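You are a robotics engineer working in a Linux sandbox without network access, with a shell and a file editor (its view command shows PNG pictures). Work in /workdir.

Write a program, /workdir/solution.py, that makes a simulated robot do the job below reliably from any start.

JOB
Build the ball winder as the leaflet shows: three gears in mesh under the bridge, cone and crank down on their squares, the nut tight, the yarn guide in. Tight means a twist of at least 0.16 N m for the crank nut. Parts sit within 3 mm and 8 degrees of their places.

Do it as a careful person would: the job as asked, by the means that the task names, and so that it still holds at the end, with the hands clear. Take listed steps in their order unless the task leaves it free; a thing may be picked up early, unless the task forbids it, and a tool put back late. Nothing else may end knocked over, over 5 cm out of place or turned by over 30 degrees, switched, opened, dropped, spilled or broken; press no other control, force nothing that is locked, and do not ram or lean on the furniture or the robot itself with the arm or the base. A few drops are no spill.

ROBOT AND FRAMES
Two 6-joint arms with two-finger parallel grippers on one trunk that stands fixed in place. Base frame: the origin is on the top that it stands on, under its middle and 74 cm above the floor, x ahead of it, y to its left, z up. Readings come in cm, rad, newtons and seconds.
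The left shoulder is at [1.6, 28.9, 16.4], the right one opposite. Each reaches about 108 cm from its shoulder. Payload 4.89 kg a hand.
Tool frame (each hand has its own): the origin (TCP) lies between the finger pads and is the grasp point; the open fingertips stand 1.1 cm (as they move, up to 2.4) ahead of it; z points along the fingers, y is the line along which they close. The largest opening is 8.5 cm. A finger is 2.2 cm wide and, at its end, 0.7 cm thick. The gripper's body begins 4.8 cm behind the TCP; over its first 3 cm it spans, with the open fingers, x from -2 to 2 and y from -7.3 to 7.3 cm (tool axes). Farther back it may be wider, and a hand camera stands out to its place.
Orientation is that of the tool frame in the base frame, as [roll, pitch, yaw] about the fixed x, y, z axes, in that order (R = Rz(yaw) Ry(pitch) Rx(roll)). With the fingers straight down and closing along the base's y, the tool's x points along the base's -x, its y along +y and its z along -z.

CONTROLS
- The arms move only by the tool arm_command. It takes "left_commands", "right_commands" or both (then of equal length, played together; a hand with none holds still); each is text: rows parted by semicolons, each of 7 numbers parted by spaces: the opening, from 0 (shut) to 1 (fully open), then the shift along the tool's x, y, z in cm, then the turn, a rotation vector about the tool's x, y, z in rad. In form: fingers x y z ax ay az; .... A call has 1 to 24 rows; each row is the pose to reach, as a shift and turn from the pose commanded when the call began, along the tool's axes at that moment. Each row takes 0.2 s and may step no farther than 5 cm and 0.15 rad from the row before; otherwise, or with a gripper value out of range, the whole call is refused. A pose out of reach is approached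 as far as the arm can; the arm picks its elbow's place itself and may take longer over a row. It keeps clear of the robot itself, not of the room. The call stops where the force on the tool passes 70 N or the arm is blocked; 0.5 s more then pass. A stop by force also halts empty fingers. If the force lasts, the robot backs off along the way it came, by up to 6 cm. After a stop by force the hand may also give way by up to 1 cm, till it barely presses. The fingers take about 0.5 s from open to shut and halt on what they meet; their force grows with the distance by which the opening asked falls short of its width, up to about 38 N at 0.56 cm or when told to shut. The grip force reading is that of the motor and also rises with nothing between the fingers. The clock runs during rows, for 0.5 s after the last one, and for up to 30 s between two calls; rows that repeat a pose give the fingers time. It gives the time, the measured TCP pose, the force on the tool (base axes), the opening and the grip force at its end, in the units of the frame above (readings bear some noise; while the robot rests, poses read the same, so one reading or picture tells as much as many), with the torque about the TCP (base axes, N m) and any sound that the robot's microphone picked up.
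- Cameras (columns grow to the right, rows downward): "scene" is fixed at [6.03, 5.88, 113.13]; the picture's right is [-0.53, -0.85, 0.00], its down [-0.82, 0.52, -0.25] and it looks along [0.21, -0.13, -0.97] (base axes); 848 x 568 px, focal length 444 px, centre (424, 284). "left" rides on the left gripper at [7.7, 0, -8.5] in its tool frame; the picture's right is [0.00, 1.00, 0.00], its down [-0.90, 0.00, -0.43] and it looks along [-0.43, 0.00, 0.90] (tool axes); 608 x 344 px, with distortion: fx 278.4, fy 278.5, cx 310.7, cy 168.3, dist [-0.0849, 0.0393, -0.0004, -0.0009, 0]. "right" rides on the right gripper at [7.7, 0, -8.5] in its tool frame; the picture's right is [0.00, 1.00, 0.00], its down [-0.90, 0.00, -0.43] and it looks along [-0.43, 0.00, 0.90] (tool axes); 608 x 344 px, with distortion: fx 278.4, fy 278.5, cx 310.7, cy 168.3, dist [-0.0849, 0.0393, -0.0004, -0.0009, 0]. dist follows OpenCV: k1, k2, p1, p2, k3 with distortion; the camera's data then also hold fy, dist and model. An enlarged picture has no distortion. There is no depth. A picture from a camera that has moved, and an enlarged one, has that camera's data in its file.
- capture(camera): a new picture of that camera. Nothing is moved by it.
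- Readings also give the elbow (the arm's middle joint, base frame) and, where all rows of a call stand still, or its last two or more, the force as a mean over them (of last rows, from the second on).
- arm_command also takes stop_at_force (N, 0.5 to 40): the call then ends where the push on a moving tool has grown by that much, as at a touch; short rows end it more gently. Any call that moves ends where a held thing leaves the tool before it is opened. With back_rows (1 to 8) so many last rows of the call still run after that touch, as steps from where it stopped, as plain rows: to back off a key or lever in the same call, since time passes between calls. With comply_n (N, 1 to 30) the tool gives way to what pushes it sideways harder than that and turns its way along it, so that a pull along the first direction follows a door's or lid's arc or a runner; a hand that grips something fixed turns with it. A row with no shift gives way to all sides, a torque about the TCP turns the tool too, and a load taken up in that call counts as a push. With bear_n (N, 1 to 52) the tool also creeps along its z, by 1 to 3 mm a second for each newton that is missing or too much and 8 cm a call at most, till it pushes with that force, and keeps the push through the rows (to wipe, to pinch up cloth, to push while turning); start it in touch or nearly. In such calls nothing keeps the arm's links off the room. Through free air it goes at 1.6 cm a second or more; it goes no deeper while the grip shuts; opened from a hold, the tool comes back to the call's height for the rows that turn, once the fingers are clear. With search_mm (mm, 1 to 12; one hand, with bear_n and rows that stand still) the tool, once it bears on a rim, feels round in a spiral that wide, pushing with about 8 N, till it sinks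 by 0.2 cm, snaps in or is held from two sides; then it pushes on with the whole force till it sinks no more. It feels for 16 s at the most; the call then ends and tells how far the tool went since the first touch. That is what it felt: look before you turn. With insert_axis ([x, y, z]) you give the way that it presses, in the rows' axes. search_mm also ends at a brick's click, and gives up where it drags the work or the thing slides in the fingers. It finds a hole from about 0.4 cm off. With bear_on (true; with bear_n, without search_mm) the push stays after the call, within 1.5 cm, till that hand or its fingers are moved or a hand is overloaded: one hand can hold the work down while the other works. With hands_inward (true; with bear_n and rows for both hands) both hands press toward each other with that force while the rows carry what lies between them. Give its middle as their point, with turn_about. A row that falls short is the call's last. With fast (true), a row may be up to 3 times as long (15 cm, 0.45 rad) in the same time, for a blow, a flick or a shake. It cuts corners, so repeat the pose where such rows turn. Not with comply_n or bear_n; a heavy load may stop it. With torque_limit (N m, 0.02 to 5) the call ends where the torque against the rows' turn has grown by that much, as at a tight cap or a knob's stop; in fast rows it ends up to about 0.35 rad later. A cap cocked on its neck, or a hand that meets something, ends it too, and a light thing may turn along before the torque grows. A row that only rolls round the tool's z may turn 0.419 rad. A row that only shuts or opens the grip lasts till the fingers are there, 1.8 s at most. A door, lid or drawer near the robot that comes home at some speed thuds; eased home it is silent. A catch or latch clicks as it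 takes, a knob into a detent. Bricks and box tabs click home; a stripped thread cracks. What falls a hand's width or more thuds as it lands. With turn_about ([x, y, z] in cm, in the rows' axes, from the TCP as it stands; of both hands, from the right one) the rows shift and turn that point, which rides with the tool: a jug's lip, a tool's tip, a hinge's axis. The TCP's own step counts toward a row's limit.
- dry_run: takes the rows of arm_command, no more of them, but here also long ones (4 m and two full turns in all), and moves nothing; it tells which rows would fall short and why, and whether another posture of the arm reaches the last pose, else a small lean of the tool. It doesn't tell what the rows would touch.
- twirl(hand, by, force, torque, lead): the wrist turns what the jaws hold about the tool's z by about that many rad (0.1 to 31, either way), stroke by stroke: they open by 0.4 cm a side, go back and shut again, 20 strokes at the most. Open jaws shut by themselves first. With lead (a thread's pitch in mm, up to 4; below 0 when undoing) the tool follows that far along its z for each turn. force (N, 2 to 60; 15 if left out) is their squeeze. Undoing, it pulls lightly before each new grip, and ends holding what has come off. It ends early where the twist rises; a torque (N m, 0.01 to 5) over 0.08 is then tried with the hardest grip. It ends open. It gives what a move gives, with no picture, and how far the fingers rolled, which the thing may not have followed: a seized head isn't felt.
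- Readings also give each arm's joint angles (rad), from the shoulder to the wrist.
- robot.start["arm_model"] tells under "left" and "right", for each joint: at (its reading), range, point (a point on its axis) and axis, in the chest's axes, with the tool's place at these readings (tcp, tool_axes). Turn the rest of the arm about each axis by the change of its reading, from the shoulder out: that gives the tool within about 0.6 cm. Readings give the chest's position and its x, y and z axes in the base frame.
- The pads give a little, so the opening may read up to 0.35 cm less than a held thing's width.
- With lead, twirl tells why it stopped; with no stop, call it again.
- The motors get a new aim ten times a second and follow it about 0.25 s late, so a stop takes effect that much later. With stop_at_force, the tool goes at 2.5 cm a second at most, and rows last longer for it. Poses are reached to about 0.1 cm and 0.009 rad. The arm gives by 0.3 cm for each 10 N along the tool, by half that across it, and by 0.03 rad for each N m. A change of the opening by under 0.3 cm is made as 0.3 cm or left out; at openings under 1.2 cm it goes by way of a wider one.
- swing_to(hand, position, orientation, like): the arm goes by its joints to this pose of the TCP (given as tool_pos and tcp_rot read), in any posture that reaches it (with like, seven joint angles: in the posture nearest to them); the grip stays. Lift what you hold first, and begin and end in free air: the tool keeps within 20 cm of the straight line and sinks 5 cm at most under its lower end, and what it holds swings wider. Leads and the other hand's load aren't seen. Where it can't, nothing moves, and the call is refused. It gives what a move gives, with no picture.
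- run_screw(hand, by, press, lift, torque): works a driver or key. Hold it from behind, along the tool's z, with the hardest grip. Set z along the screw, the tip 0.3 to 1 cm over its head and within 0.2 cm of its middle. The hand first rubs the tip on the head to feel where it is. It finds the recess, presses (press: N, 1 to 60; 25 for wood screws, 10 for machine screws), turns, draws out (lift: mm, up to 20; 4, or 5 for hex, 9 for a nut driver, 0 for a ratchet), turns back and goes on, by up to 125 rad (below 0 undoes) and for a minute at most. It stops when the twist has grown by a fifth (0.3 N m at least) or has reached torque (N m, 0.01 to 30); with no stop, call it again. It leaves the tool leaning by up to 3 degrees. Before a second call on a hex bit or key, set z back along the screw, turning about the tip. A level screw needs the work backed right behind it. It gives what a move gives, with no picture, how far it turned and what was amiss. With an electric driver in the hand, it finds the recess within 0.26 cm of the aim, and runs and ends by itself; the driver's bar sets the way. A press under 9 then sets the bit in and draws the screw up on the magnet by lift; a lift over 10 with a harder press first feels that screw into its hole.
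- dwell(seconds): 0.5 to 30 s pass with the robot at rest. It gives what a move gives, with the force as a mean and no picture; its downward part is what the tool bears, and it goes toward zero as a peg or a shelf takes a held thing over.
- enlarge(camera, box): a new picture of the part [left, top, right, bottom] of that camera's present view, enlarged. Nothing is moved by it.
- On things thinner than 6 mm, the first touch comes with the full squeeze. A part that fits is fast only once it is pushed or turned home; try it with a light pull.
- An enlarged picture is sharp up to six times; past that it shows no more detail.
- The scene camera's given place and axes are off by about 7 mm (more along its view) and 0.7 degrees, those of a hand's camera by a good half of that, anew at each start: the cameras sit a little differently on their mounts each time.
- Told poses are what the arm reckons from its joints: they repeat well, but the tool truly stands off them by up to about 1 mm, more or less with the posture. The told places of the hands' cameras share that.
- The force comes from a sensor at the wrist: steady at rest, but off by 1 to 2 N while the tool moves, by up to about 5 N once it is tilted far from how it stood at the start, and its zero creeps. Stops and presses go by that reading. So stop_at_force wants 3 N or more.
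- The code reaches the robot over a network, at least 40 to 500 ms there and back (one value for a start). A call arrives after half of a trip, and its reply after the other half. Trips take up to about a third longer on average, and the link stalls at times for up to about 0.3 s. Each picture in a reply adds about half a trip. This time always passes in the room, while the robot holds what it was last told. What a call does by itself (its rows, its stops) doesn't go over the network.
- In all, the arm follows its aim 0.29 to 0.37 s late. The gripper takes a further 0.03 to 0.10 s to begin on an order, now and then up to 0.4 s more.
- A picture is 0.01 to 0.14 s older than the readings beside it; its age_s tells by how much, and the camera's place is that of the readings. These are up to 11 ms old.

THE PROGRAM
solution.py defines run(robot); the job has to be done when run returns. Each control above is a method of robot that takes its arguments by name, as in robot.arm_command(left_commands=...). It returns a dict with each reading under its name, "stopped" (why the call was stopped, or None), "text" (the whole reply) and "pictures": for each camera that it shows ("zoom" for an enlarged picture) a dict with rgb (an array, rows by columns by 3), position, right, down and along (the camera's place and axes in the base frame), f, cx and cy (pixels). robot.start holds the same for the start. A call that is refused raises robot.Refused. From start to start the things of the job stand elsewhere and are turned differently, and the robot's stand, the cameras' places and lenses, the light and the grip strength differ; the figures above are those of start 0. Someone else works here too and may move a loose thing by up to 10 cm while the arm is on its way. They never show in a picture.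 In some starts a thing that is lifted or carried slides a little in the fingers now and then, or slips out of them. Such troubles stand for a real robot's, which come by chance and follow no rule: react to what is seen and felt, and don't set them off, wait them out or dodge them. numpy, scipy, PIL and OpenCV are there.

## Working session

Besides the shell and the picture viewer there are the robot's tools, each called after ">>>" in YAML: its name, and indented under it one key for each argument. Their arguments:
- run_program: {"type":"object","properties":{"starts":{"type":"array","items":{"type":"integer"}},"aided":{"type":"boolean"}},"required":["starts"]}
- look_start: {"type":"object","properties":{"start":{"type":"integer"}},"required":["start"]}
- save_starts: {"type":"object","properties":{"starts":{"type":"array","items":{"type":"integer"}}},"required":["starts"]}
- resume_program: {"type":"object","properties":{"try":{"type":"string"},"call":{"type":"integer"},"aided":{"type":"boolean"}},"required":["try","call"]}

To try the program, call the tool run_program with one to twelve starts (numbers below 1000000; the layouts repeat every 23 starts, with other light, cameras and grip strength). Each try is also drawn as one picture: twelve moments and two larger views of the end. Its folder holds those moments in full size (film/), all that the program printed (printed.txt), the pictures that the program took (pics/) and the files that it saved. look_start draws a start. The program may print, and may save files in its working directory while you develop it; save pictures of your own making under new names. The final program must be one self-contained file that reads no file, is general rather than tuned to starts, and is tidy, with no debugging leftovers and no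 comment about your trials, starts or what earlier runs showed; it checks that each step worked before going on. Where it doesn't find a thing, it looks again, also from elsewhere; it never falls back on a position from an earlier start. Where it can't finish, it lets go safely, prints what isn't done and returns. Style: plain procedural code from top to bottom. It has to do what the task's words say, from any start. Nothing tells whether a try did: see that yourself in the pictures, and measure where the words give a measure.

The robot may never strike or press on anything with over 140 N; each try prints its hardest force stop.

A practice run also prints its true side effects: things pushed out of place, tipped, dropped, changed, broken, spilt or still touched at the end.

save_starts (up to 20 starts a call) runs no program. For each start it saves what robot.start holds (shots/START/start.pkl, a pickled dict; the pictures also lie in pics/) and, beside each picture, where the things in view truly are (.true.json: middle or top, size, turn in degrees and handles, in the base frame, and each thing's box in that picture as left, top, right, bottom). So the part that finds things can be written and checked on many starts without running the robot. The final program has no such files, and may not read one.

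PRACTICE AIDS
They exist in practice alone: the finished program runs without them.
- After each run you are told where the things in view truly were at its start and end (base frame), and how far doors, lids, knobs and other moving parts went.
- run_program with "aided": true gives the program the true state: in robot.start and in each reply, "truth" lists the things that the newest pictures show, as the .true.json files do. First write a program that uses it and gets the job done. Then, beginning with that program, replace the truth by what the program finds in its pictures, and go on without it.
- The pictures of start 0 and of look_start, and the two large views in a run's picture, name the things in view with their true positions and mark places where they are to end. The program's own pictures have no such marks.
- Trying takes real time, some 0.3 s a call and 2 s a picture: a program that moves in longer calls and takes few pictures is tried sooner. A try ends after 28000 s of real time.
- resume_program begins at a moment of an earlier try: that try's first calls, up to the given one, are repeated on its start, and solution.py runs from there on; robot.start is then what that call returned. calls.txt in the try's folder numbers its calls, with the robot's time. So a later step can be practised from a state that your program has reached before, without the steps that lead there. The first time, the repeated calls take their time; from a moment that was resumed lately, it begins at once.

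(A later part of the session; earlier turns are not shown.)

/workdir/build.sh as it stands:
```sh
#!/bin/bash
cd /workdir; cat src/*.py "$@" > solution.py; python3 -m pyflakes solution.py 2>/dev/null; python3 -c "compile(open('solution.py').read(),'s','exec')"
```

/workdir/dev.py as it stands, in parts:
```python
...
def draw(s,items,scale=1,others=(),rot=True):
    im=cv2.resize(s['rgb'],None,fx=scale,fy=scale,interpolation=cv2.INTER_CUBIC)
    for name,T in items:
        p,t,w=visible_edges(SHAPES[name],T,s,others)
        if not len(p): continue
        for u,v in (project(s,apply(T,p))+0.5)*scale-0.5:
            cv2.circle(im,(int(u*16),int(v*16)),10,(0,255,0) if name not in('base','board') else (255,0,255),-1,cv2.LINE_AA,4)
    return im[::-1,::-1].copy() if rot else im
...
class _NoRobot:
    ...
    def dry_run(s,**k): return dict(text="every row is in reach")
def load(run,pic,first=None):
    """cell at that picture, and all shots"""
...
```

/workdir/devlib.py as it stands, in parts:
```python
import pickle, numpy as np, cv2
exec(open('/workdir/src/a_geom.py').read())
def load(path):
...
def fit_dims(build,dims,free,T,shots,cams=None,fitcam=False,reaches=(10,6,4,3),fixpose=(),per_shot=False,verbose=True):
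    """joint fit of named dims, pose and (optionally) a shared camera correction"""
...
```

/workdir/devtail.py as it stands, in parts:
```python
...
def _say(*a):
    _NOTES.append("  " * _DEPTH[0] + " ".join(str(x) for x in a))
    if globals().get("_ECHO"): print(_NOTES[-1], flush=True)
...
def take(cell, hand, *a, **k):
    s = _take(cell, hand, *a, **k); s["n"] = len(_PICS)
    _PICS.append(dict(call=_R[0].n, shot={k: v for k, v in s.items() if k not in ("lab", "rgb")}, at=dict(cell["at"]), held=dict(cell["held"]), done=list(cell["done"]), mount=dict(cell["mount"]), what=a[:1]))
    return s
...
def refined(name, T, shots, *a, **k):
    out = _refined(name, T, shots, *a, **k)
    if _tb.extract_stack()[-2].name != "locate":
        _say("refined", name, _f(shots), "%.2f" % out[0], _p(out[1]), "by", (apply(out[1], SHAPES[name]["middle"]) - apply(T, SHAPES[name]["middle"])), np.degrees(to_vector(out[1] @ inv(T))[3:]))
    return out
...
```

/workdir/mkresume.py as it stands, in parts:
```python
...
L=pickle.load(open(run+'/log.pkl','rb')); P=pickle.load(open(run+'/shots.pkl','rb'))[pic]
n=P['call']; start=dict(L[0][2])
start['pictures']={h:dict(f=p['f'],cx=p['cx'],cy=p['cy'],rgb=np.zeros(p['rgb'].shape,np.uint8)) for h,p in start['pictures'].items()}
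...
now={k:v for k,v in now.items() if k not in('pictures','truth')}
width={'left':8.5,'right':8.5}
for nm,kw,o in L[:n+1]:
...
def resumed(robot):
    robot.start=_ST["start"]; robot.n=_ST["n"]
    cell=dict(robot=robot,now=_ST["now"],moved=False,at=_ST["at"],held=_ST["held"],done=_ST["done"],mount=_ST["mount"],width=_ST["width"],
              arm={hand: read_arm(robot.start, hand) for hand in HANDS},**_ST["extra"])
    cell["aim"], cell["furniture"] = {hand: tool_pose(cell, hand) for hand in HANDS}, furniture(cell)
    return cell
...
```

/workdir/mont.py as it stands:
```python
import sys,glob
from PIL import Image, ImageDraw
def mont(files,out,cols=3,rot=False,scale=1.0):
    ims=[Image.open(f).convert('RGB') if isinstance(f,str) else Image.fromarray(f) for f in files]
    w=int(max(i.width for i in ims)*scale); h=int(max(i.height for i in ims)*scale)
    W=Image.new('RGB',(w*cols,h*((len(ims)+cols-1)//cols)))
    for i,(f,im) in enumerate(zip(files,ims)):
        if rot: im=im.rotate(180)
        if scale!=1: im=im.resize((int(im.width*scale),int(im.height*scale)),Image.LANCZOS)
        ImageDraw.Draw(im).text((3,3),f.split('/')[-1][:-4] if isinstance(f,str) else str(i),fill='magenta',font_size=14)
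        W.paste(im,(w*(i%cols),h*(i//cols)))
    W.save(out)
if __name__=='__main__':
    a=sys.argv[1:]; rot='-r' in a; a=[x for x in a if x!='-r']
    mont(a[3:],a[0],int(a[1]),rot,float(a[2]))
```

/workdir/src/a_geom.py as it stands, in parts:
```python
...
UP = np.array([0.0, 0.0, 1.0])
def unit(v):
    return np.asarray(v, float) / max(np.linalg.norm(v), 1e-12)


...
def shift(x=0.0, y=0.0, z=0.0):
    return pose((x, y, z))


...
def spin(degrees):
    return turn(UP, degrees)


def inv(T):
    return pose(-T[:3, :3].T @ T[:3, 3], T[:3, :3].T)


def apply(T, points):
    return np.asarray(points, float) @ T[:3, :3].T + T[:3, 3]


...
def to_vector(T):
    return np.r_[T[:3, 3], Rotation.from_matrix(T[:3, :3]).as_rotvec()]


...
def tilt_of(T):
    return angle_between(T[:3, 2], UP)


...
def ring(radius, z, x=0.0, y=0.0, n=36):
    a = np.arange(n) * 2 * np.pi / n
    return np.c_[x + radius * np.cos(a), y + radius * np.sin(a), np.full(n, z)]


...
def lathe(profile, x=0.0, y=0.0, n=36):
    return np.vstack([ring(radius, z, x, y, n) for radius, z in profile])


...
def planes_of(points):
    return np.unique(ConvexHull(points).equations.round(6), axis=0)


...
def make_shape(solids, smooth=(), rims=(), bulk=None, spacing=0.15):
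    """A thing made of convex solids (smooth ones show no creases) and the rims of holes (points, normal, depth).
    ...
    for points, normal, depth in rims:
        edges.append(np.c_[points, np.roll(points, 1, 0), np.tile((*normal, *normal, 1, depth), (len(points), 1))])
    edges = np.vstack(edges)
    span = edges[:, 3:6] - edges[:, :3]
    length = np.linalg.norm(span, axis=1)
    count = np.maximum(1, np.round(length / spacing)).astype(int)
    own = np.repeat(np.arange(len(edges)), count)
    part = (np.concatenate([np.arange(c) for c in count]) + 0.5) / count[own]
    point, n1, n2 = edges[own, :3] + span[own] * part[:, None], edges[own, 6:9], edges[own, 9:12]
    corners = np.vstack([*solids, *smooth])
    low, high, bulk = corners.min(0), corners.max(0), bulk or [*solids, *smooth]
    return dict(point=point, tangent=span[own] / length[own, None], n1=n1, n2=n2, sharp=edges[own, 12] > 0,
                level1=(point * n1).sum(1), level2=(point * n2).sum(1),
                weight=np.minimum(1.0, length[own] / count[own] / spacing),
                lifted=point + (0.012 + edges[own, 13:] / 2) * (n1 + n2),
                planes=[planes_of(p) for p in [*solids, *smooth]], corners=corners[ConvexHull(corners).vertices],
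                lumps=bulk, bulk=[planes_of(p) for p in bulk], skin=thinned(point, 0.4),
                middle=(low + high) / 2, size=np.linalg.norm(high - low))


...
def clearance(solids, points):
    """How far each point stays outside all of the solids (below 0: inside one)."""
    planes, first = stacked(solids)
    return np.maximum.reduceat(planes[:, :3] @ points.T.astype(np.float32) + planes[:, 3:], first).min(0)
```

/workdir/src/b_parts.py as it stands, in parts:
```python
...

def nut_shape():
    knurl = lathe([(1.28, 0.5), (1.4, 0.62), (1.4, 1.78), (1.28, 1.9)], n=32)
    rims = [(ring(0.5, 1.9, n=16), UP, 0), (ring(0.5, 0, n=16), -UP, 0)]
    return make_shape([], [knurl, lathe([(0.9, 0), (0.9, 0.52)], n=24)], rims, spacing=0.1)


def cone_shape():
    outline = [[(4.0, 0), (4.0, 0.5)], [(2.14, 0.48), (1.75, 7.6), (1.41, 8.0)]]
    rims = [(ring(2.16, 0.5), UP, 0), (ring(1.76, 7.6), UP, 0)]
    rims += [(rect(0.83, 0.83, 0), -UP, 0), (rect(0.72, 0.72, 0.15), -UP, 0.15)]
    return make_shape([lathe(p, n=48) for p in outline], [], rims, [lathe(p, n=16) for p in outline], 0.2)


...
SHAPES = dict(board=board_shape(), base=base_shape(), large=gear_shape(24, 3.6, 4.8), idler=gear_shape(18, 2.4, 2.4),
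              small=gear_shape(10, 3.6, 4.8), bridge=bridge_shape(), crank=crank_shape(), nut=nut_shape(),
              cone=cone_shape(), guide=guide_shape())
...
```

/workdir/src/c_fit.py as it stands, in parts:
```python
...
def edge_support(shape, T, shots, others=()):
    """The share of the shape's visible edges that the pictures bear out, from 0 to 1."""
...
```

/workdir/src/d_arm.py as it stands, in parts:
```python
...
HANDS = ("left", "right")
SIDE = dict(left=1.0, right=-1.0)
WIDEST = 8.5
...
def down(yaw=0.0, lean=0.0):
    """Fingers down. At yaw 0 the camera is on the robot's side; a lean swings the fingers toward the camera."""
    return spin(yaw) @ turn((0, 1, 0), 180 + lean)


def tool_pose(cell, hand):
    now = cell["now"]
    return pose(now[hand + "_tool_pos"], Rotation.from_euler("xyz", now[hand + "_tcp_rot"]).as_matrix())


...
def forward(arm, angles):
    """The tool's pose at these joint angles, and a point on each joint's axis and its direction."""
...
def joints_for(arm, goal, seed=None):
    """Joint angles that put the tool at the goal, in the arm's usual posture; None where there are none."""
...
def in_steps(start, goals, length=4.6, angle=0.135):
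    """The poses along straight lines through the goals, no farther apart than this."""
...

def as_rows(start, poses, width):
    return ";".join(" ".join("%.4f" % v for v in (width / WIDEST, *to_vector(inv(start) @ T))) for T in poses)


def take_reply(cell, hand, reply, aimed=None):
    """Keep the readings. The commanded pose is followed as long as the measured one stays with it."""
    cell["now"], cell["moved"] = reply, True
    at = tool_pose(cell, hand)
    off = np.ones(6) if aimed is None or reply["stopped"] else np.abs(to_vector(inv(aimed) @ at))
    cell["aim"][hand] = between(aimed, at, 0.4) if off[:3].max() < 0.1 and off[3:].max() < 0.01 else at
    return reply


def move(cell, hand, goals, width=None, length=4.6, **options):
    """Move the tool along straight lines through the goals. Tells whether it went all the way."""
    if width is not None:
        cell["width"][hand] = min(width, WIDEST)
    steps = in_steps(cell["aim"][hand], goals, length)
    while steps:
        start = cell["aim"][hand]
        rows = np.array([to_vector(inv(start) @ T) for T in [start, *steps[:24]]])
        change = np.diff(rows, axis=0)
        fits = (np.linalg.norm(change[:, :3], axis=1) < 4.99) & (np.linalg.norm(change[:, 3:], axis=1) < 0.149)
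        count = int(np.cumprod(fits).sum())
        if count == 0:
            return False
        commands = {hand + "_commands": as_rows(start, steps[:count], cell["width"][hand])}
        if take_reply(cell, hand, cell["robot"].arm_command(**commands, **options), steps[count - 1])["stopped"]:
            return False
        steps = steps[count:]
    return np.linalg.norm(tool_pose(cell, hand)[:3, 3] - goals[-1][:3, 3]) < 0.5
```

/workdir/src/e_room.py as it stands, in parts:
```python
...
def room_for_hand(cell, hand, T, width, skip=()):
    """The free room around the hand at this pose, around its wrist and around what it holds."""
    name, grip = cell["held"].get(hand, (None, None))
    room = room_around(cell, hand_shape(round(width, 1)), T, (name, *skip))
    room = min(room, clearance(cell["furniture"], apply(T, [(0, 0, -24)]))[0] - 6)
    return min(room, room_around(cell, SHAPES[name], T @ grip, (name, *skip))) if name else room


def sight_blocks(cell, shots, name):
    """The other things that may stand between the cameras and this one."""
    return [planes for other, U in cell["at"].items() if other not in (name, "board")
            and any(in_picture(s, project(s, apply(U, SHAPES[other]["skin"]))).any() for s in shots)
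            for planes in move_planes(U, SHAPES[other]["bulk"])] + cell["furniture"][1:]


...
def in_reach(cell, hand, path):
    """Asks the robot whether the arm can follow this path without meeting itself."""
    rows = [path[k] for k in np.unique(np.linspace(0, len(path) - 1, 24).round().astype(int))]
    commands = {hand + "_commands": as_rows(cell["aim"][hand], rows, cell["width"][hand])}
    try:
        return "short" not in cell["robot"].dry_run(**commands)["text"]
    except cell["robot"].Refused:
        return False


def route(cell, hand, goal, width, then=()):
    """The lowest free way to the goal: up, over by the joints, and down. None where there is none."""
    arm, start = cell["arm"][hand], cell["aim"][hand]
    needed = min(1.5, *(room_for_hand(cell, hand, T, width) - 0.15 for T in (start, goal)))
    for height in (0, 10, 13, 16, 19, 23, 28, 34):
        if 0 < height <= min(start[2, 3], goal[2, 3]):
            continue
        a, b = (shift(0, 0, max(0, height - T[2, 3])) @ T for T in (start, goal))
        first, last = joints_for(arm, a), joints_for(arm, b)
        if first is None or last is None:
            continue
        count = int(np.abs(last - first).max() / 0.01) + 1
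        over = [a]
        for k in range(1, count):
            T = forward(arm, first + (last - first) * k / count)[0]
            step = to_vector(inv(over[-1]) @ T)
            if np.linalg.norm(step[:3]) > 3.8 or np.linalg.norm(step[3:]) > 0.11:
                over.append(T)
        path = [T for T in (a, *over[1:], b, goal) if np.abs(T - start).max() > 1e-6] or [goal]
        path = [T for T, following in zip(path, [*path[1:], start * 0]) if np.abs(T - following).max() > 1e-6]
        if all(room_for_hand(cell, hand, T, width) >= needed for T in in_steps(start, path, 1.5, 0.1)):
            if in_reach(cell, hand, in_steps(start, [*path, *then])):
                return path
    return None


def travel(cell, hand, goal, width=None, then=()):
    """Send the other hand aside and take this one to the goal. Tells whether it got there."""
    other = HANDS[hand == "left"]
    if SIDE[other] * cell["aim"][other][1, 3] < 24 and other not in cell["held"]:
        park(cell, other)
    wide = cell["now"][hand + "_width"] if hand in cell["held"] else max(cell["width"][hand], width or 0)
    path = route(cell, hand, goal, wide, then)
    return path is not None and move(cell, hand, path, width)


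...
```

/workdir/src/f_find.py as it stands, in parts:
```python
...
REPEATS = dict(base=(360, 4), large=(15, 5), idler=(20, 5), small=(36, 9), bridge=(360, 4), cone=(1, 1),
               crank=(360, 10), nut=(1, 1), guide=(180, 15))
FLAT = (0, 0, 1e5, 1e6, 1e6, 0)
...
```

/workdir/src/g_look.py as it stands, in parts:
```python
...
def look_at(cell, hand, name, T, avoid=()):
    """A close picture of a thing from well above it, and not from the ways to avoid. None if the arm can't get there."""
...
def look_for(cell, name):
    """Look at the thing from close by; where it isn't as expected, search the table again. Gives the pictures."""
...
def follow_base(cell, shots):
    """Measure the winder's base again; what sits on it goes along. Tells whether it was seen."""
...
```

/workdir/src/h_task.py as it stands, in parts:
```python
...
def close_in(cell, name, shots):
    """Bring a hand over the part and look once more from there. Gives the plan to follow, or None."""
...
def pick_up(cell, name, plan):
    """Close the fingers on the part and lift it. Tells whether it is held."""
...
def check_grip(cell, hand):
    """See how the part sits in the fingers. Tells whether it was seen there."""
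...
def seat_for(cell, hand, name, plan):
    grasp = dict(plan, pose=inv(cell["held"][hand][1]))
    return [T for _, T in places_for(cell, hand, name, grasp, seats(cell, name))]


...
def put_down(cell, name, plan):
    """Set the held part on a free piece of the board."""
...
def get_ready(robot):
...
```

View /workdir/v/a.png

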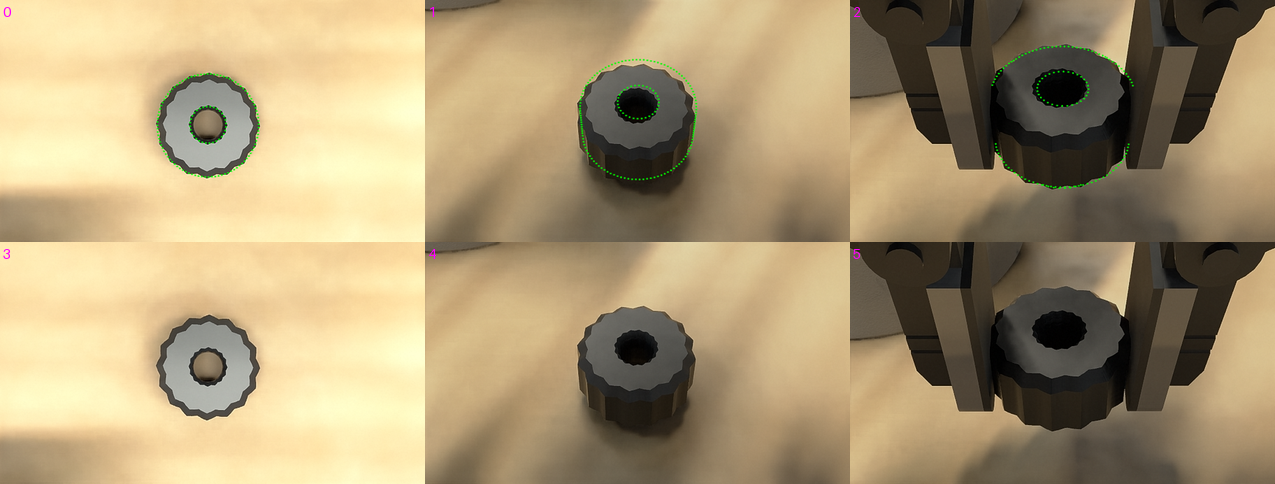

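```bash
cd /workdir && python3 - <<'EOF'
p='src/d_arm.py'; s=open(p).read()
old=s[s.index("def as_rows"):s.index("def take_reply")]
new='''def as_rows(start, poses):
    """The poses as shifts and turns from the start; a turn may run on past half a round."""
    rows = [np.zeros(6)]
    for T in poses:
        v = to_vector(inv(start) @ T)
        rows.append(min(v, v - np.r_[0, 0, 0, 2 * np.pi * unit(v[3:])], key=lambda w: np.linalg.norm(w - rows[-1])))
    return np.array(rows)


def as_commands(hand, rows, width):
    return {hand + "_commands": ";".join(" ".join("%.4f" % v for v in (width / WIDEST, *row)) for row in rows)}


'''
s=s.replace(old,new)
s=s.replace('''        start = cell["aim"][hand]
        rows = np.array([to_vector(inv(start) @ T) for T in [start, *steps[:24]]])
''','''        rows = as_rows(cell["aim"][hand], steps[:24])
''')
s=s.replace('''{hand + "_commands": as_rows(start, steps[:count], cell["width"][hand])}''','''as_commands(hand, rows[1:count + 1], cell["width"][hand])''')
open(p,'w').write(s)
p='src/e_room.py'; s=open(p).read()
s=s.replace('''    rows = [path[k] for k in np.unique(np.linspace(0, len(path) - 1, 24).round().astype(int))]
    commands = {hand + "_commands": as_rows(cell["aim"][hand], rows, cell["width"][hand])}
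    try:
        return "short" not in cell["robot"].dry_run(**commands)["text"]''','''    rows = as_rows(cell["aim"][hand], path)[np.unique(np.linspace(1, len(path), 24).round().astype(int))]
    try:
        return "short" not in cell["robot"].dry_run(**as_commands(hand, rows, cell["width"][hand]))["text"]''')
old=s[s.index("def route("):s.index("def travel(")]
new='''def by_joints(arm, a, b):
    """The poses that the tool passes when the joints turn evenly from a to b; None where one is out of reach."""
    first, last, path = joints_for(arm, a), joints_for(arm, b), [a]
    if first is None or last is None:
        return None
    count = int(np.abs(last - first).max() / 0.01) + 1
    for k in range(1, count):
        T = forward(arm, first + (last - first) * k / count)[0]
        step = to_vector(inv(path[-1]) @ T)
        if np.linalg.norm(step[:3]) > 3.8 or np.linalg.norm(step[3:]) > 0.11:
            path.append(T)
    return [*path, b]


def route(cell, hand, goal, width, then=()):
    """The lowest free way to the goal: out, up, over by the joints, and down. None where there is none."""
    start, asked = cell["aim"][hand], 0
    least = min(room_for_hand(cell, hand, T, width) for T in (start, goal))
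    for needed, out, into in ((min(1.5, least - 0.2), 0, 0), *((min(0.5, least - 0.1), *ends) for ends in np.ndindex(2, 2))):
        first, last = start @ shift(0, 0, -6 * out), goal @ shift(0, 0, -6 * into)
        for height in (0, 10, 13, 16, 19, 23, 28, 34):
            if 0 < height <= min(first[2, 3], last[2, 3]):
                continue
            over = by_joints(cell["arm"][hand], *(shift(0, 0, max(0, height - T[2, 3])) @ T for T in (first, last)))
            path = [start, first, *(over or ()), last, goal]
            path = [T for before, T in zip(path, path[1:]) if np.abs(T - before).max() > 1e-6] or [goal]
            if over and all(room_for_hand(cell, hand, T, width) >= needed for T in in_steps(start, path, 1.5, 0.1)):
                if in_reach(cell, hand, in_steps(start, [*path, *then])):
                    return path
                asked += 1
                if asked > 3:
                    return None
    return None


'''
s=s.replace(old,new); open(p,'w').write(s)
EOF
cat > x2.py <<'EOF'
def run(robot):
    cell=get_ready(robot)
    ways=[]
    look_for(cell,"nut"); T=cell["at"]["nut"]
    for k in range(5):
        for hand in sorted(HANDS, key=lambda hand: -SIDE[hand] * T[1, 3]):
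            s=look_at(cell,hand,"nut",T,ways)
            if s: 
                ways.append(s["pose"][:3,3]-T[:3,3]); break
EOF
./build.sh x2.py devtail.py; grep -n "def fit_dims" -A40 devlib.py | head -60
```

```text
38:def fit_dims(build,dims,free,T,shots,cams=None,fitcam=False,reaches=(10,6,4,3),fixpose=(),per_shot=False,verbose=True):
39-    """joint fit of named dims, pose and (optionally) a shared camera correction"""
40-    dims=dict(dims); D=np.eye(4) if cams is None else cams
41-    for reach in reaches:
42-      for it in range(2):
43-        shape=build(dims); A=[];B=[]
44-        var=[build({**dims,k:dims[k]+0.004}) for k in free]
45-        centre=apply(T,shape['middle'])
46-        for si,s in enumerate(shots):
47-            s['pose']=s['told']@D@s.get('own',np.eye(4))
48-            e=visible_edges(shape,T,s)
49-            if len(e[0])<5: continue
50-            P=apply(T,e[0]); across,off,clear=match_edges(s,P,e[1]@T[:3,:3].T,reach)
51-            w=np.sqrt(e[2]*clear/(1+(off/(0.35*reach))**2))
52-            rows,b=edge_equations(s,T,e,reach,centre)
53-            rc,_=edge_equations(s,T,e,reach,s['pose'][:3,3]); Rc=s['pose'][:3,:3]
54-            rc=-np.c_[rc[:,:3]@Rc,rc[:,3:]@Rc]
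55-            uv=project(s,P); Jd=np.zeros((len(P),len(free)))
56-            for j,v in enumerate(var):
57-                d,i=cKDTree(np.c_[v['point'],0.05*np.abs(v['tangent'])]).query(np.c_[e[0],0.05*np.abs(e[1])])
58-                dp=v['point'][i]-e[0]; dp-=e[1]*(dp*e[1]).sum(1,keepdims=True); dp[np.linalg.norm(dp,axis=1)>0.012]=0
59-                Jd[:,j]=((project(s,apply(T,e[0]+dp))-uv)*across).sum(1)/0.004*w
60-            own=np.zeros((len(P),6*len(shots))); 
61-            if per_shot: own[:,6*si:6*si+6]=rc
62-            A.append(np.c_[rows,rc*fitcam,Jd,own]); B.append(b)
63-        A=np.vstack(A);B=np.concatenate(B); n=A.shape[1]
64-        for k in fixpose: A[:,k]=0
65-        pri=np.zeros((6*len(shots),n)); pb=np.zeros(6*len(shots)); wv=np.array([40]*3+[1200]*3)*1.0
66-        for si,s in enumerate(shots):
67-            pri[6*si:6*si+6,12+len(free)+6*si:12+len(free)+6*si+6]=np.diag(wv); pb[6*si:6*si+6]=-wv*to_vector(s.get('own',np.eye(4)))
68-        x=np.linalg.lstsq(np.vstack([A,pri,np.eye(n)*6]),np.r_[B,pb*per_shot,np.zeros(n)],rcond=None)[0]
69-        T=moved(T,x[:6],centre); D=D@from_vector(x[6:12])
70-        for j,k in enumerate(free): dims[k]+=x[12+j]
71-        if per_shot:
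72-            for si,s in enumerate(shots): s['own']=s.get('own',np.eye(4))@from_vector(x[12+len(free)+6*si:][:6])
73-      if verbose: print(reach,'rms',np.sqrt((B**2).mean()).round(3),'sup',round(edge_support(build(dims),T,shots),3))
74-    for s in shots: s['pose']=s['told']@D@s.get('own',np.eye(4))
75-    return dims,T,D
76-np.set_printoptions(suppress=True,linewidth=160)
77-def fingers(T,w):
78-    tip=1.1+np.sqrt(5.75**2-(w/2-0.55)**2)-4.4
```

>>> run_program:
  starts: [10,14,6]
  aided: true

```text
start 10: the program ran to its end; ended at 92 s after 73 calls; force stops 0; side effects: none; picture: runs/013_start10/film.png
truly, at the start (base frame, cm): large gear middle [13.0, 8.4, 2.4], turned 25.0 degrees; idler gear middle [37.4, 31.7, 2.1], turned 123.0 degrees; small gear middle [44.8, -0.8, 3.3], turned -156.0 degrees; gear bridge middle [39.2, -2.9, 2.2], turned -90.0 degrees; winding cone middle [33.7, -24.0, 4.9], turned -90.0 degrees; winder crank middle [22.9, -31.5, 3.1], turned -149.0 degrees; yarn guide middle [33.7, -34.0, 6.5], turned -90.0 degrees; crank nut middle [16.9, -18.9, 1.4], turned -95.0 degrees; ball winder leaflet middle [63.3, 1.9, 13.3], turned -91.0 degrees; winder project board middle [35.7, -3.0, 1.4], turned -90.0 degrees; winder base middle [27.7, -3.0, 4.7], turned -90.0 degrees
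truly, at the end (base frame, cm): large gear middle [13.0, 8.4, 2.4], turned 25.0 degrees; idler gear middle [37.4, 31.7, 2.1], turned 123.0 degrees; small gear middle [44.8, -0.8, 3.3], turned -156.0 degrees; gear bridge middle [39.2, -2.9, 2.2], turned -90.0 degrees; winding cone middle [33.7, -24.0, 4.9], turned -90.0 degrees; winder crank middle [22.9, -31.5, 3.1], turned -149.0 degrees; yarn guide middle [33.7, -34.0, 6.5], turned -90.0 degrees; crank nut middle [16.9, -18.9, 1.4], turned -95.0 degrees; winder base middle [27.7, -3.0, 4.7], turned -90.0 degrees; winder project board middle [35.7, -3.0, 1.4], turned -90.0 degrees
cpu 22 s, pictures 16

start 14: the program ran to its end; ended at 91 s after 134 calls; force stops 0; side effects: none; picture: runs/013_start14/film.png
truly, at the start (base frame, cm): large gear middle [17.9, 26.5, 3.3], turned -1.0 degrees; idler gear middle [30.8, 30.5, 2.1], turned 158.0 degrees; small gear middle [42.4, 6.1, 3.3], turned 171.0 degrees; gear bridge middle [34.2, 2.0, 2.2], turned -90.0 degrees; winding cone middle [34.6, -19.6, 4.9], turned -134.0 degrees; winder crank middle [11.4, -13.7, 2.7], turned 22.0 degrees; yarn guide middle [28.7, -29.0, 6.5], turned -90.0 degrees; crank nut middle [18.7, -42.2, 1.4], turned -2.0 degrees; ball winder leaflet middle [58.1, -0.5, 13.3], turned -90.0 degrees; winder project board middle [30.7, 2.0, 1.4], turned -90.0 degrees
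truly, at the end (base frame, cm): large gear middle [17.9, 26.5, 3.3], turned -1.0 degrees; idler gear middle [30.8, 30.5, 2.1], turned 158.0 degrees; small gear middle [42.4, 6.1, 3.3], turned 171.0 degrees; gear bridge middle [34.2, 2.0, 2.2], turned -90.0 degrees; winding cone middle [34.6, -19.6, 4.9], turned -134.0 degrees; winder crank middle [11.4, -13.7, 2.7], turned 22.0 degrees; yarn guide middle [28.7, -29.0, 6.5], turned -90.0 degrees; crank nut middle [18.7, -42.2, 1.4], turned -2.0 degrees; red jumper middle [13.3, -64.9, 2.8], its own corners (two of the hem, then the upper outer ends) [[14.2, -55.6, 0.5], [18.5, -76.1, 0.2], [12.2, -67.0, 0.1], [11.0, -65.7, 0.1]], the middle of its top edge [20.5, -67.4, 0.2], 15% lying open; winder base middle [22.7, 2.0, 4.7], turned -90.0 degrees
cpu 35 s, pictures 12

start 6: the program ran to its end; ended at 159 s after 189 calls; force stops 0; side effects: none; picture: runs/013_start6/film.png
truly, at the start (base frame, cm): large gear middle [17.5, 24.8, 3.3], turned -15.0 degrees; small gear middle [40.1, 19.5, 3.3], turned -78.0 degrees; gear bridge middle [34.2, 2.0, 2.2], turned -90.0 degrees; winding cone middle [34.2, -19.9, 4.9], turned 60.0 degrees; yarn guide middle [28.7, -29.0, 6.5], turned -90.0 degrees; crank nut middle [18.6, -40.2, 1.3], turned -50.0 degrees; ball winder leaflet middle [58.5, 2.0, 13.3], turned -90.0 degrees
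truly, at the end (base frame, cm): large gear middle [17.5, 24.8, 3.3], turned -15.0 degrees; gear bridge middle [34.2, 2.0, 2.2], turned -90.0 degrees; winding cone middle [34.2, -19.9, 4.9], turned 60.0 degrees; winder crank middle [11.7, -17.2, 2.7], turned 145.0 degrees; yarn guide middle [28.7, -29.0, 6.5], turned -90.0 degrees; crank nut middle [18.6, -40.2, 1.3], turned -50.0 degrees; winder project board middle [30.7, 2.0, 1.4], turned -90.0 degrees; winder base middle [22.7, 2.0, 4.7], turned -90.0 degrees; ball winder leaflet middle [58.5, 2.0, 13.3], turned -90.0 degrees; red jumper middle [13.3, -64.9, 2.7], its own corners (two of the hem, then the upper outer ends) [[14.2, -55.6, 0.4], [18.5, -76.1, 0.2], [12.2, -67.0, 0.1], [11.0, -65.7, 0.1]], the middle of its top edge [20.5, -67.4, 0.2], 15% lying open
cpu 41 s, pictures 23
```

```bash
cd /workdir && for s in 10 14 6; do grep -A30 "> look_for" runs/013_start$s/notes.txt | cut -c1-200 | grep -v "dry:" ; grep "dry:" runs/013_start$s/notes.txt | cut -c1-170| sed 's/row [0-9, ]*//g' | sort | uniq -c | sort -rn | head -4; done; cat > t11.py <<'EOF'
from dev import *
ims=[]
for r,ii in (('10',(10,11,12,13,14,15)),('14',(10,11)),('6',(10,11,12,13))):
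    cell,S,L,PP=load('runs/013_start'+r,-1)
    for i in ii:
        im=S[i]['rgb'][::-1,::-1]; ims.append(im[:,131:477].copy())
mont(ims,'v/a.png',6,False,0.62)
EOF
python3 t11.py
```

```text
> look_for  nut #46 t=48
  = locate  nut [pic10] (16.85 -18.95 0.00 h0.0 t0.0) -> [0.53 (17.89 -18.92 1.54 h-11.2 t90.3)]  
< look_for  -> [pic10]  
> look_for  nut #44 t=45
  = locate  nut [pic10] (18.45 -42.50 0.00 h0.0 t0.0) -> [0.58 (18.61 -41.15 1.41 h166.1 t92.2)]  
< look_for  -> [pic10]  
      8 dry: right hand would fall short: (: the arm would meet the robot's body; short by 0.1 cm and 0.14 rad; no
      8 dry: left hand would fall short: (: the arm would meet the other arm; short by 6.3 cm and 0.157 rad; no clear posture reaches the 
      4 dry: right hand would fall short: (: the arm would meet the robot's body; short by 0.5 cm and 0.22
      4 dry: right hand would fall short: (: the arm would meet the robot's body; short by 0.3 cm and 0.157 rad; no clear 
> look_for  nut #46 t=52
  = locate  nut [pic10] (18.70 -40.25 0.28 h0.0 t0.0) -> [0.45 (18.64 -39.49 0.90 h5.8 t47.4)]  
      4   dry: right hand would fall short: (: the arm would meet the robot's body; short by 0.3 cm and 
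      4   dry: right hand would fall short: (: the arm would meet the robot's body; short by 0.1 cm and 
      2   dry: right hand would fall short: (: the arm would meet the robot's body; short by 2.5 cm and 0.0 rad; no clear posture reaches the last p
      2   dry: right hand would fall short: (: the arm would meet the robot's body; short by 1.9 cm and 0.0 rad; no clear posture reaches the last p
```

View /workdir/v/a.png

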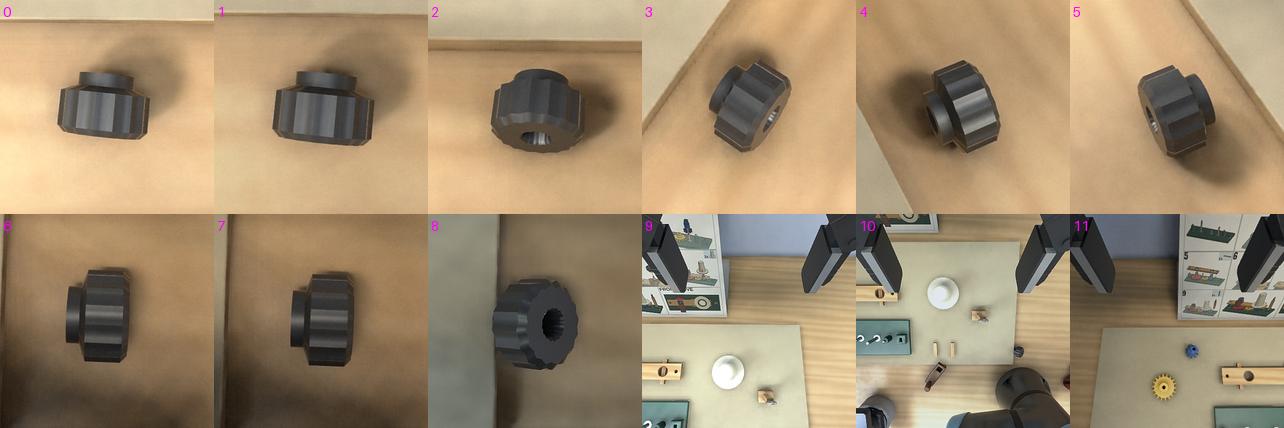

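```bash
cd /workdir && (echo "from scipy.spatial import cKDTree"; sed -n '38,75p' devlib.py) >> dev.py && cat > t11.py <<'EOF'
from dev import *
def build(d):
    body=[(d['rb']+0.02,d['hb']),(d['R'],d['z0']),(d['R'],d['z1']),(d['rt'],d['top'])]
    solids=[lathe(body,n=32),lathe([(d['rb'],0),(d['rb'],d['hb']+0.02)],n=32)]
    rims=[(ring(d['rh'],d['top'],n=16),UP,0),(ring(d['rh0'],0,n=16),-UP,0)]
    return make_shape(solids,[],rims,spacing=0.08)
d=dict(rb=0.83,hb=0.5,R=1.37,z0=0.7,z1=1.7,rt=1.17,top=1.9,rh=0.5,rh0=0.5)
cell,S,L,PP=load('runs/013_start10',-1)
sh=[S[i] for i in range(10,16)]
for s in sh: s['told']=s['pose']
T=cell['at']['nut']
d,T,D=fit_dims(build,d,list(d),T,sh,per_shot=True,reaches=(14,10,6,4,3))
print({k:round(v,3) for k,v in d.items()},T[:3,3],tilt_of(T))
SHAPES['nut']=build(d)
ims=[draw(s,[('nut',T)],1)[:,131:477].copy() for s in sh[1:]]
cell,S,L,PP=load('runs/012_start8',13)
sh=[S[10],S[11]]; T=PP[11]['at']['nut']
for s in sh: s['told']=s['pose']
d,T,D=fit_dims(build,d,['R','rt','rh','z1','z0'],T,sh,per_shot=True,reaches=(14,10,6,4,3))
print({k:round(v,3) for k,v in d.items()},T[:3,3],tilt_of(T))
SHAPES['nut']=build(d)
ims+=[draw(s,[('nut',T)],1)[:,131:477].copy() for s in sh]
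mont(ims,'v/a.png',4,False,0.8)
EOF
python3 t11.py
```

```text
14 rms 1.549 sup 0.43
10 rms 0.894 sup 0.61
6 rms 0.486 sup 0.652
4 rms 0.389 sup 0.655
3 rms 0.331 sup 0.657
{'rb': np.float64(0.895), 'hb': np.float64(0.596), 'R': np.float64(1.444), 'z0': np.float64(0.606), 'z1': np.float64(1.717), 'rt': np.float64(1.22), 'top': np.float64(1.916), 'rh': np.float64(0.513), 'rh0': np.float64(0.504)} [ 17.864 -18.953   1.404] 90.05648530662108
14 rms 1.434 sup 0.515
10 rms 1.148 sup 0.522
6 rms 0.92 sup 0.533
4 rms 0.747 sup 0.541
3 rms 0.617 sup 0.541
{'rb': np.float64(0.895), 'hb': np.float64(0.596), 'R': np.float64(1.424), 'z0': np.float64(0.602), 'z1': np.float64(1.68), 'rt': np.float64(1.216), 'top': np.float64(1.916), 'rh': np.float64(0.522), 'rh0': np.float64(0.504)} [ 9.968 -5.616  0.078] 0.357702197905109
```

View /workdir/v/a.png

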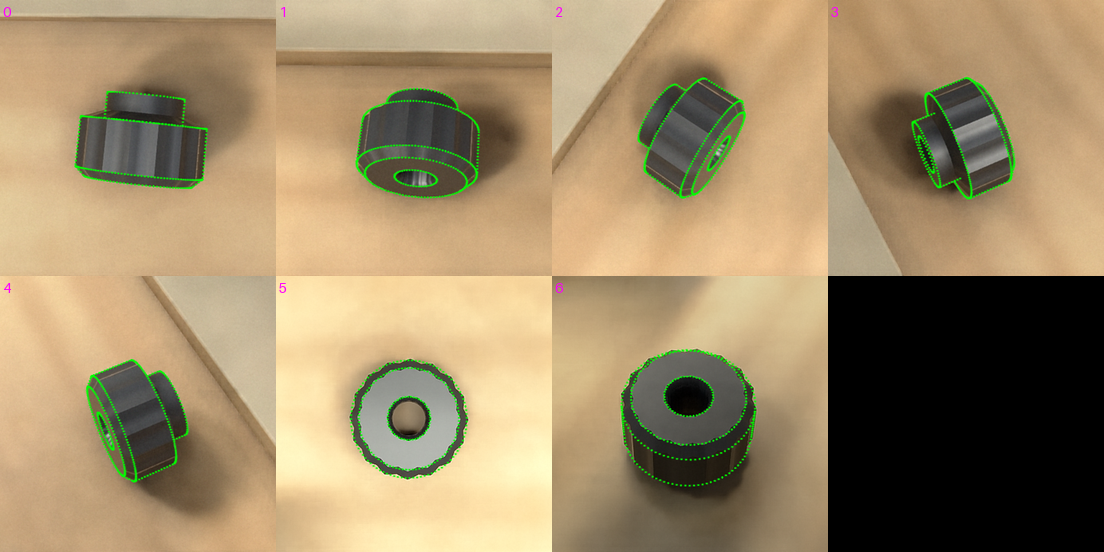

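```bash
cd /workdir && sed -i "s/(d\['rb'\]+0.02,d\['hb'\])/(d['rl'],d['hb'])/; s/d=dict(rb=0.83,hb=0.5,R=1.37,z0=0.7,z1=1.7,rt=1.17/d=dict(rl=1.22,rb=0.89,hb=0.42,R=1.43,z0=0.62,z1=1.7,rt=1.22/" t11.py && python3 t11.py | grep -v rms | sed 's/np.float64//g'
python3 - <<'EOF'
p='src/b_parts.py'; s=open(p).read()
old=s[s.index("def nut_shape"):s.index("def cone_shape")]
new='''def nut_shape():
    outline = [[(1.22, 0.4), (1.43, 0.6), (1.43, 1.7), (1.22, 1.9)], [(0.89, 0), (0.89, 0.42)]]
    rims = [(ring(0.51, 1.9, n=16), UP, 0), (ring(0.51, 0, n=16), -UP, 0)]
    return make_shape([lathe(p, n=32) for p in outline], [], rims, [lathe(p, n=16) for p in outline], 0.1)


'''
s=s.replace(old,new); open(p,'w').write(s)
EOF
cat > x1.py <<'EOF'
def show(cell,hand,label,seat):
    r=cell["now"]; T=tool_pose(cell,hand)@GR[0]
    _say("***",label,"t=%.1f"%r["time"],"off",(T[:3,3]-seat[:3,3]).round(2),"F",r[hand+"_ft_force"],"M",r[hand+"_moment"],"w",r[hand+"_width"],"j6",r[hand+"_joint angles"][6])
GR=[None]
def run(robot):
    cell=resumed(robot)
    hand="right"
    check_grip(cell,hand)
    put_down(cell,"nut",dict(hand=hand,width=2.75))
    shots=look_for(cell,"nut"); plan=close_in(cell,"nut",shots); pick_up(cell,"nut",plan)
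    hand=plan["hand"]
    seat=seat_for(cell,hand,"nut",plan)[0]
    travel(cell,hand,shift(0,0,1.5)@seat@inv(cell["held"][hand][1]))
    follow_base(cell,[take(cell,hand)]); check_grip(cell,hand)
EOF
cat runs/012_start8/calls.txt | tail -3
python3 - <<'EOF'
import pickle
L0=pickle.load(open('/workdir/runs/010_start8/log.pkl','rb'))
L=pickle.load(open('/workdir/runs/012_start8/log.pkl','rb')); print(len(L))
s=open('/workdir/mkresume.py').read()
s=s.replace("n=P['call']; start","n=P['call']; k=[i for i,e in enumerate(L) if e[0]=='enlarge'][pic]; start").replace("L[:n+1]","L[:k+1]")
s=s.replace("width={'left':8.5,'right':8.5}","width={h:start[h+'_width'] if start[h+'_grasp_force']<20 else 0.0 for h in ('left','right')}")
open('/workdir/mkresume.py','w').write(s)
EOF
python3 mkresume.py runs/012_start8 13 x1.py
```

```text
{'rl': (0.808), 'rb': (0.895), 'hb': (0.443), 'R': (1.444), 'z0': (0.606), 'z1': (1.716), 'rt': (1.22), 'top': (1.915), 'rh': (0.513), 'rh0': (0.505)} [ 17.864 -18.953   1.404] 90.07003026518952
{'rl': (0.808), 'rb': (0.895), 'hb': (0.443), 'R': (1.424), 'z0': (0.603), 'z1': (1.68), 'rt': (1.216), 'top': (1.915), 'rh': (0.522), 'rh0': (0.505)} [ 9.968 -5.616  0.078] 0.3562790490304373
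197 268.8 s dwell
198 269.0 s enlarge
199 269.2 s enlarge
61
resume runs/012_start8 call 199 held {'right': 'nut'} done ['large', 'idler', 'small', 'bridge', 'crank']
```

```bash
cd /workdir && sed -i 's/\[\[(1.22, 0.4), (1.43, 0.6), (1.43, 1.7), (1.22, 1.9)\], \[(0.89, 0), (0.89, 0.42)\]\]/[[(0.85, 0.45), (1.43, 0.6), (1.43, 1.7), (1.22, 1.9)], [(0.89, 0), (0.89, 0.47)]]/' src/b_parts.py && python3 mkresume.py runs/012_start8 13 x1.py
```

```text
resume runs/012_start8 call 199 held {'right': 'nut'} done ['large', 'idler', 'small', 'bridge', 'crank']
```

>>> resume_program:
  try: "012_start8"
  call: 199
  aided: true

```text
start 8: the program ran to its end; ended at 288 s after 14 calls; force stops 0; side effects: none; picture: runs/014_start8/film.png
truly, at the start (base frame, cm): large gear middle [29.8, 29.0, 3.3], turned -148.0 degrees; idler gear middle [43.8, 25.5, 2.1], turned 45.0 degrees; small gear middle [48.8, 2.2, 3.3], turned 123.0 degrees; gear bridge middle [39.2, -3.0, 2.2], turned -90.0 degrees; winding cone middle [42.2, -23.0, 4.9], turned 177.0 degrees; winder crank middle [30.1, -42.6, 3.1], turned -55.0 degrees; yarn guide middle [33.7, -34.0, 6.5], turned -90.0 degrees; crank nut middle [10.0, -5.6, 1.0], turned 66.0 degrees; ball winder leaflet middle [63.5, -3.0, 13.3], turned -90.0 degrees; winder project board middle [35.7, -3.0, 1.4], turned -90.0 degrees; winder base middle [27.7, -3.0, 4.7], turned -90.0 degrees
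truly, at the end (base frame, cm): large gear middle [27.7, 3.2, 4.7], turned 180.0 degrees; idler gear middle [27.7, -3.2, 3.5], turned 0.0 degrees; small gear middle [27.7, -7.4, 4.7], turned 89.0 degrees; gear bridge middle [27.7, -1.1, 5.4], turned -90.0 degrees; winding cone middle [42.2, -23.0, 4.9], turned 177.0 degrees; winder crank middle [27.7, 5.6, 8.1], turned 90.0 degrees; yarn guide middle [33.7, -34.0, 6.5], turned -90.0 degrees; crank nut middle [44.8, -3.0, 1.9], turned -23.0 degrees; winder project board middle [35.7, -3.0, 1.4], turned -90.0 degrees; ball winder leaflet middle [63.5, -3.0, 13.3], turned -90.0 degrees; winder base middle [27.7, -3.0, 4.7], turned -90.0 degrees
shots); pick_up(cell,"nut",plan)
                                                                 ~~~~~~~^^^^^^^^^^^^^^^^^
  File "solution.py", line 1313, in g
    try: out = f(*a, **k)
               ~^^^^^^^^^
  File "solution.py", line 1073, in pick_up
    hand, tool = plan["hand"], cell["at"][name] @ plan["pose"]
                 ~~~~^^^^^^^^
TypeError: 'NoneType' object is not subscriptable

cpu 3 s, pictures 3
```

```bash
cd /workdir && cat runs/014_start8/notes.txt | cut -c1-250
```

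```text
refined nut [pic0] 0.42 (9.85 -5.60 2.57 h-1.8 t1.7) by [-0.09  0.05  0.01] [3.74 0.06 0.42]
> put_down  nut {} #200 t=0
  #203 t=277 arm_command {'stop_at_force': 5} [44.59, -3.2, 3.88] F [-0.1, 0.3, 0.8] M [-0.02, -0.07, -0.02] w 2.81 | stopped in row 11 (right hand): the force on the tool changed by as much as was asked; the commanded pose now lies on the row's line
< put_down  -> None  
> look_for  nut #205 t=280
  = locate  nut [pic1] (44.74 -3.00 0.98 h-90.1 t0.2) -> [0.55 (44.79 -3.05 0.85 h0.1 t1.1)]  
< look_for  -> [pic1]  
> close_in  nut [pic1] #209 t=283
  refined nut [pic1 pic2] 0.42 (44.72 -3.08 0.98 h0.9 t1.4) by [-0.03 -0.02  0.13] [-1.1   2.3   0.78]
  = locate  nut [pic1 pic2] (44.79 -3.05 0.85 h0.1 t1.1) -> [0.42 (44.72 -3.08 0.98 h-0.7 t1.3)]  
< close_in  -> None  
> pick_up  nut None #213 t=288
Traceback (most recent call last):
  File "solution.py", line 1341, in run
    _run(_R[0])
    ~~~~^^^^^^^
  File "solution.py", line 1258, in run
    shots=look_for(cell,"nut"); plan=close_in(cell,"nut",shots); pick_up(cell,"nut",plan)
                                                                 ~~~~~~~^^^^^^^^^^^^^^^^^
  File "solution.py", line 1313, in g
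    try: out = f(*a, **k)
               ~^^^^^^^^^
  File "solution.py", line 1073, in pick_up
    hand, tool = plan["hand"], cell["at"][name] @ plan["pose"]
                 ~~~~^^^^^^^^
TypeError: 'NoneType' object is not subscriptable
```

```bash
cd /workdir && cat > t11.py <<'EOF'
from dev import *
cell,S,L,PP=load('runs/014_start8',-1)
sh=[S[1],S[2]]; T0=cell['at']['nut']
sup,T=refined('nut',T0,sh,())
print(sup,[edge_support(SHAPES['nut'],T,[s]) for s in sh])
ims=[draw(s,[('nut',T)],1)[:,131:477].copy() for s in sh]+[S[i]['rgb'][::-1,::-1][:,131:477].copy() for i in (1,2,0)]
mont(ims,'v/a.png',5,False,0.75)
EOF
python3 t11.py
```

```text
0.41677389372875656 [np.float64(0.5449457204531415), np.float64(0.321492853533556)]
```

View /workdir/v/a.png

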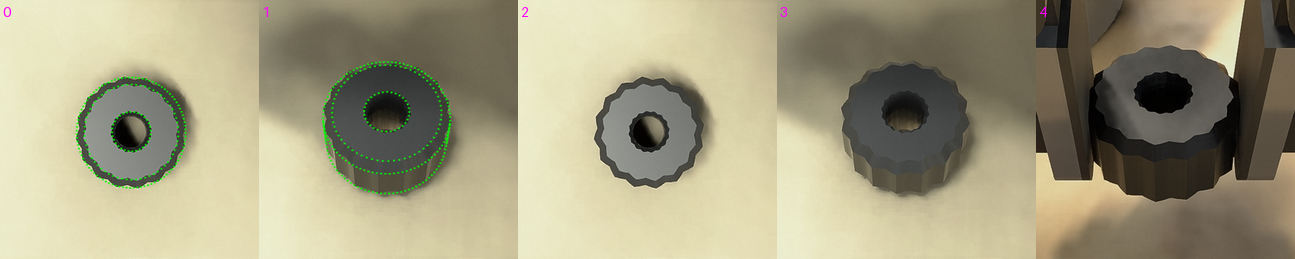

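```bash
cd /workdir && python3 - <<'EOF'
p='src/a_geom.py'; s=open(p).read()
s=s.replace('''    point, n1, n2 = edges[own, :3] + span[own] * part[:, None], edges[own, 6:9], edges[own, 9:12]
    corners''','''    point, n1, n2 = edges[own, :3] + span[own] * part[:, None], edges[own, 6:9], edges[own, 9:12]
    planes, bend = [planes_of(p) for p in [*solids, *smooth]], (n1 * n2).sum(1, keepdims=True)
    beyond = [point + 0.02 * (a - bend * b) - 0.002 * b for a, b in ((n1, n2), (n2, n1))]
    real = (bend[:, 0] > 0.9) | (np.minimum(*(clearance(planes, p) for p in beyond)) > 0)
    own, point, n1, n2 = own[real], point[real], n1[real], n2[real]
    corners''')
s=s.replace("planes=[planes_of(p) for p in [*solids, *smooth]], corners","planes=planes, corners")
open(p,'w').write(s)
p='src/b_parts.py'; s=open(p).read()
old=s[s.index("def nut_shape"):s.index("def cone_shape")]
new='''def nut_shape():
    knurl, boss = [(0.9, 0.45), (1.47, 0.6), (1.47, 1.7), (1.26, 1.9)], lathe([(0.89, 0), (0.89, 0.5)], n=24)
    rims = [(ring(0.51, 1.9, n=16), UP, 0), (ring(0.51, 0, n=16), -UP, 0)]
    solids = [apply(spin(way), lathe(knurl, n=8)) for way in (11.25, -11.25)]
    return make_shape([*solids, boss], [], rims, [0.97 * lathe(knurl, n=16), boss], 0.08)


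'''
s=s.replace(old,new); open(p,'w').write(s)
EOF
sed -i 's/nut=(1, 1)/nut=(22.5, 11.25)/' src/f_find.py
cat > t11.py <<'EOF'
from dev import *
def build(d):
    knurl=[(0.9,0.45),(d['R'],d['z0']),(d['R'],d['z1']),(d['rt'],1.9)]; boss=lathe([(0.89, 0), (0.89, 0.5)], n=24)
    rims = [(ring(d['rh'], 1.9, n=16), UP, 0), (ring(0.51, 0, n=16), -UP, 0)]
    return make_shape([apply(spin(way), lathe(knurl, n=8)) for way in (11.25, -11.25)]+[boss],[],rims,spacing=0.08)
ims=[]
for run,ii in (('014_start8',(1,2)),('012_start8',(10,11)),('013_start10',(10,11,12,13,14,15))):
    cell,S,L,PP=load('runs/'+run,ii[-1])
    sh=[S[i] for i in ii]; T0=cell['at']['nut']
    for a in (0,6,11,17):
        sup,T=refined('nut',T0@spin(a),sh,()); print(round(sup,2),T[:3,3],round(tilt_of(T),1),end=' | ')
    print([round(edge_support(SHAPES['nut'],T,[s]),2) for s in sh])
    ims+=[draw(s,[('nut',T)],1)[:,131:477].copy() for s in sh[-2:]]
    for s in sh: s['told']=s['pose']
    d=dict(R=1.47,z0=0.6,z1=1.7,rt=1.26,rh=0.51)
    d,T,D=fit_dims(build,d,list(d),T,sh,per_shot=True,reaches=(6,4,3),verbose=False); print({k:float(round(v,3)) for k,v in d.items()})
cell,S,L,PP=load('runs/010_start8',-1)
for n,i in (('large',11),('large',15),('idler',17),('idler',21),('small',23),('small',27),('bridge',29)):
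    cell,S,L,PP=load('runs/010_start8',i); print(n,round(refined(n,cell['at'][n],[S[i]],sight_blocks(cell,[S[i]],n))[0],2),end=' ')
mont(ims,'v/a.png',6,False,0.62)
EOF
python3 t11.py
```

```text
0.49 [44.767 -3.093  0.964] 1.0 | 0.49 [44.768 -3.091  0.964] 1.0 | 0.49 [44.768 -3.091  0.964] 1.0 | 0.49 [44.768 -3.091  0.965] 1.0 | [np.float64(0.57), np.float64(0.44)]
{'R': 1.452, 'z0': 0.559, 'z1': 1.697, 'rt': 1.247, 'rh': 0.52}
0.49 [ 9.96  -5.625  0.081] 0.4 | 0.49 [ 9.959 -5.626  0.08 ] 0.4 | 0.49 [ 9.958 -5.626  0.08 ] 0.4 | 0.49 [ 9.952 -5.63   0.08 ] 0.6 | [np.float64(0.47), np.float64(0.51)]
{'R': 1.453, 'z0': 0.557, 'z1': 1.675, 'rt': 1.25, 'rh': 0.52}
0.42 [ 17.865 -18.951   1.403] 90.0 | 0.42 [ 17.865 -18.951   1.405] 90.0 | 0.42 [ 17.865 -18.952   1.403] 90.1 | 0.42 [ 17.865 -18.952   1.403] 90.1 | [np.float64(0.49), np.float64(0.55), np.float64(0.37), np.float64(0.49), np.float64(0.39), np.float64(0.25)]
{'R': 1.445, 'z0': 0.597, 'z1': 1.702, 'rt': 1.238, 'rh': 0.511}
large 0.63 large 0.66 idler 0.65 idler 0.69 small 0.61 small 0.6 bridge 0.73 
```

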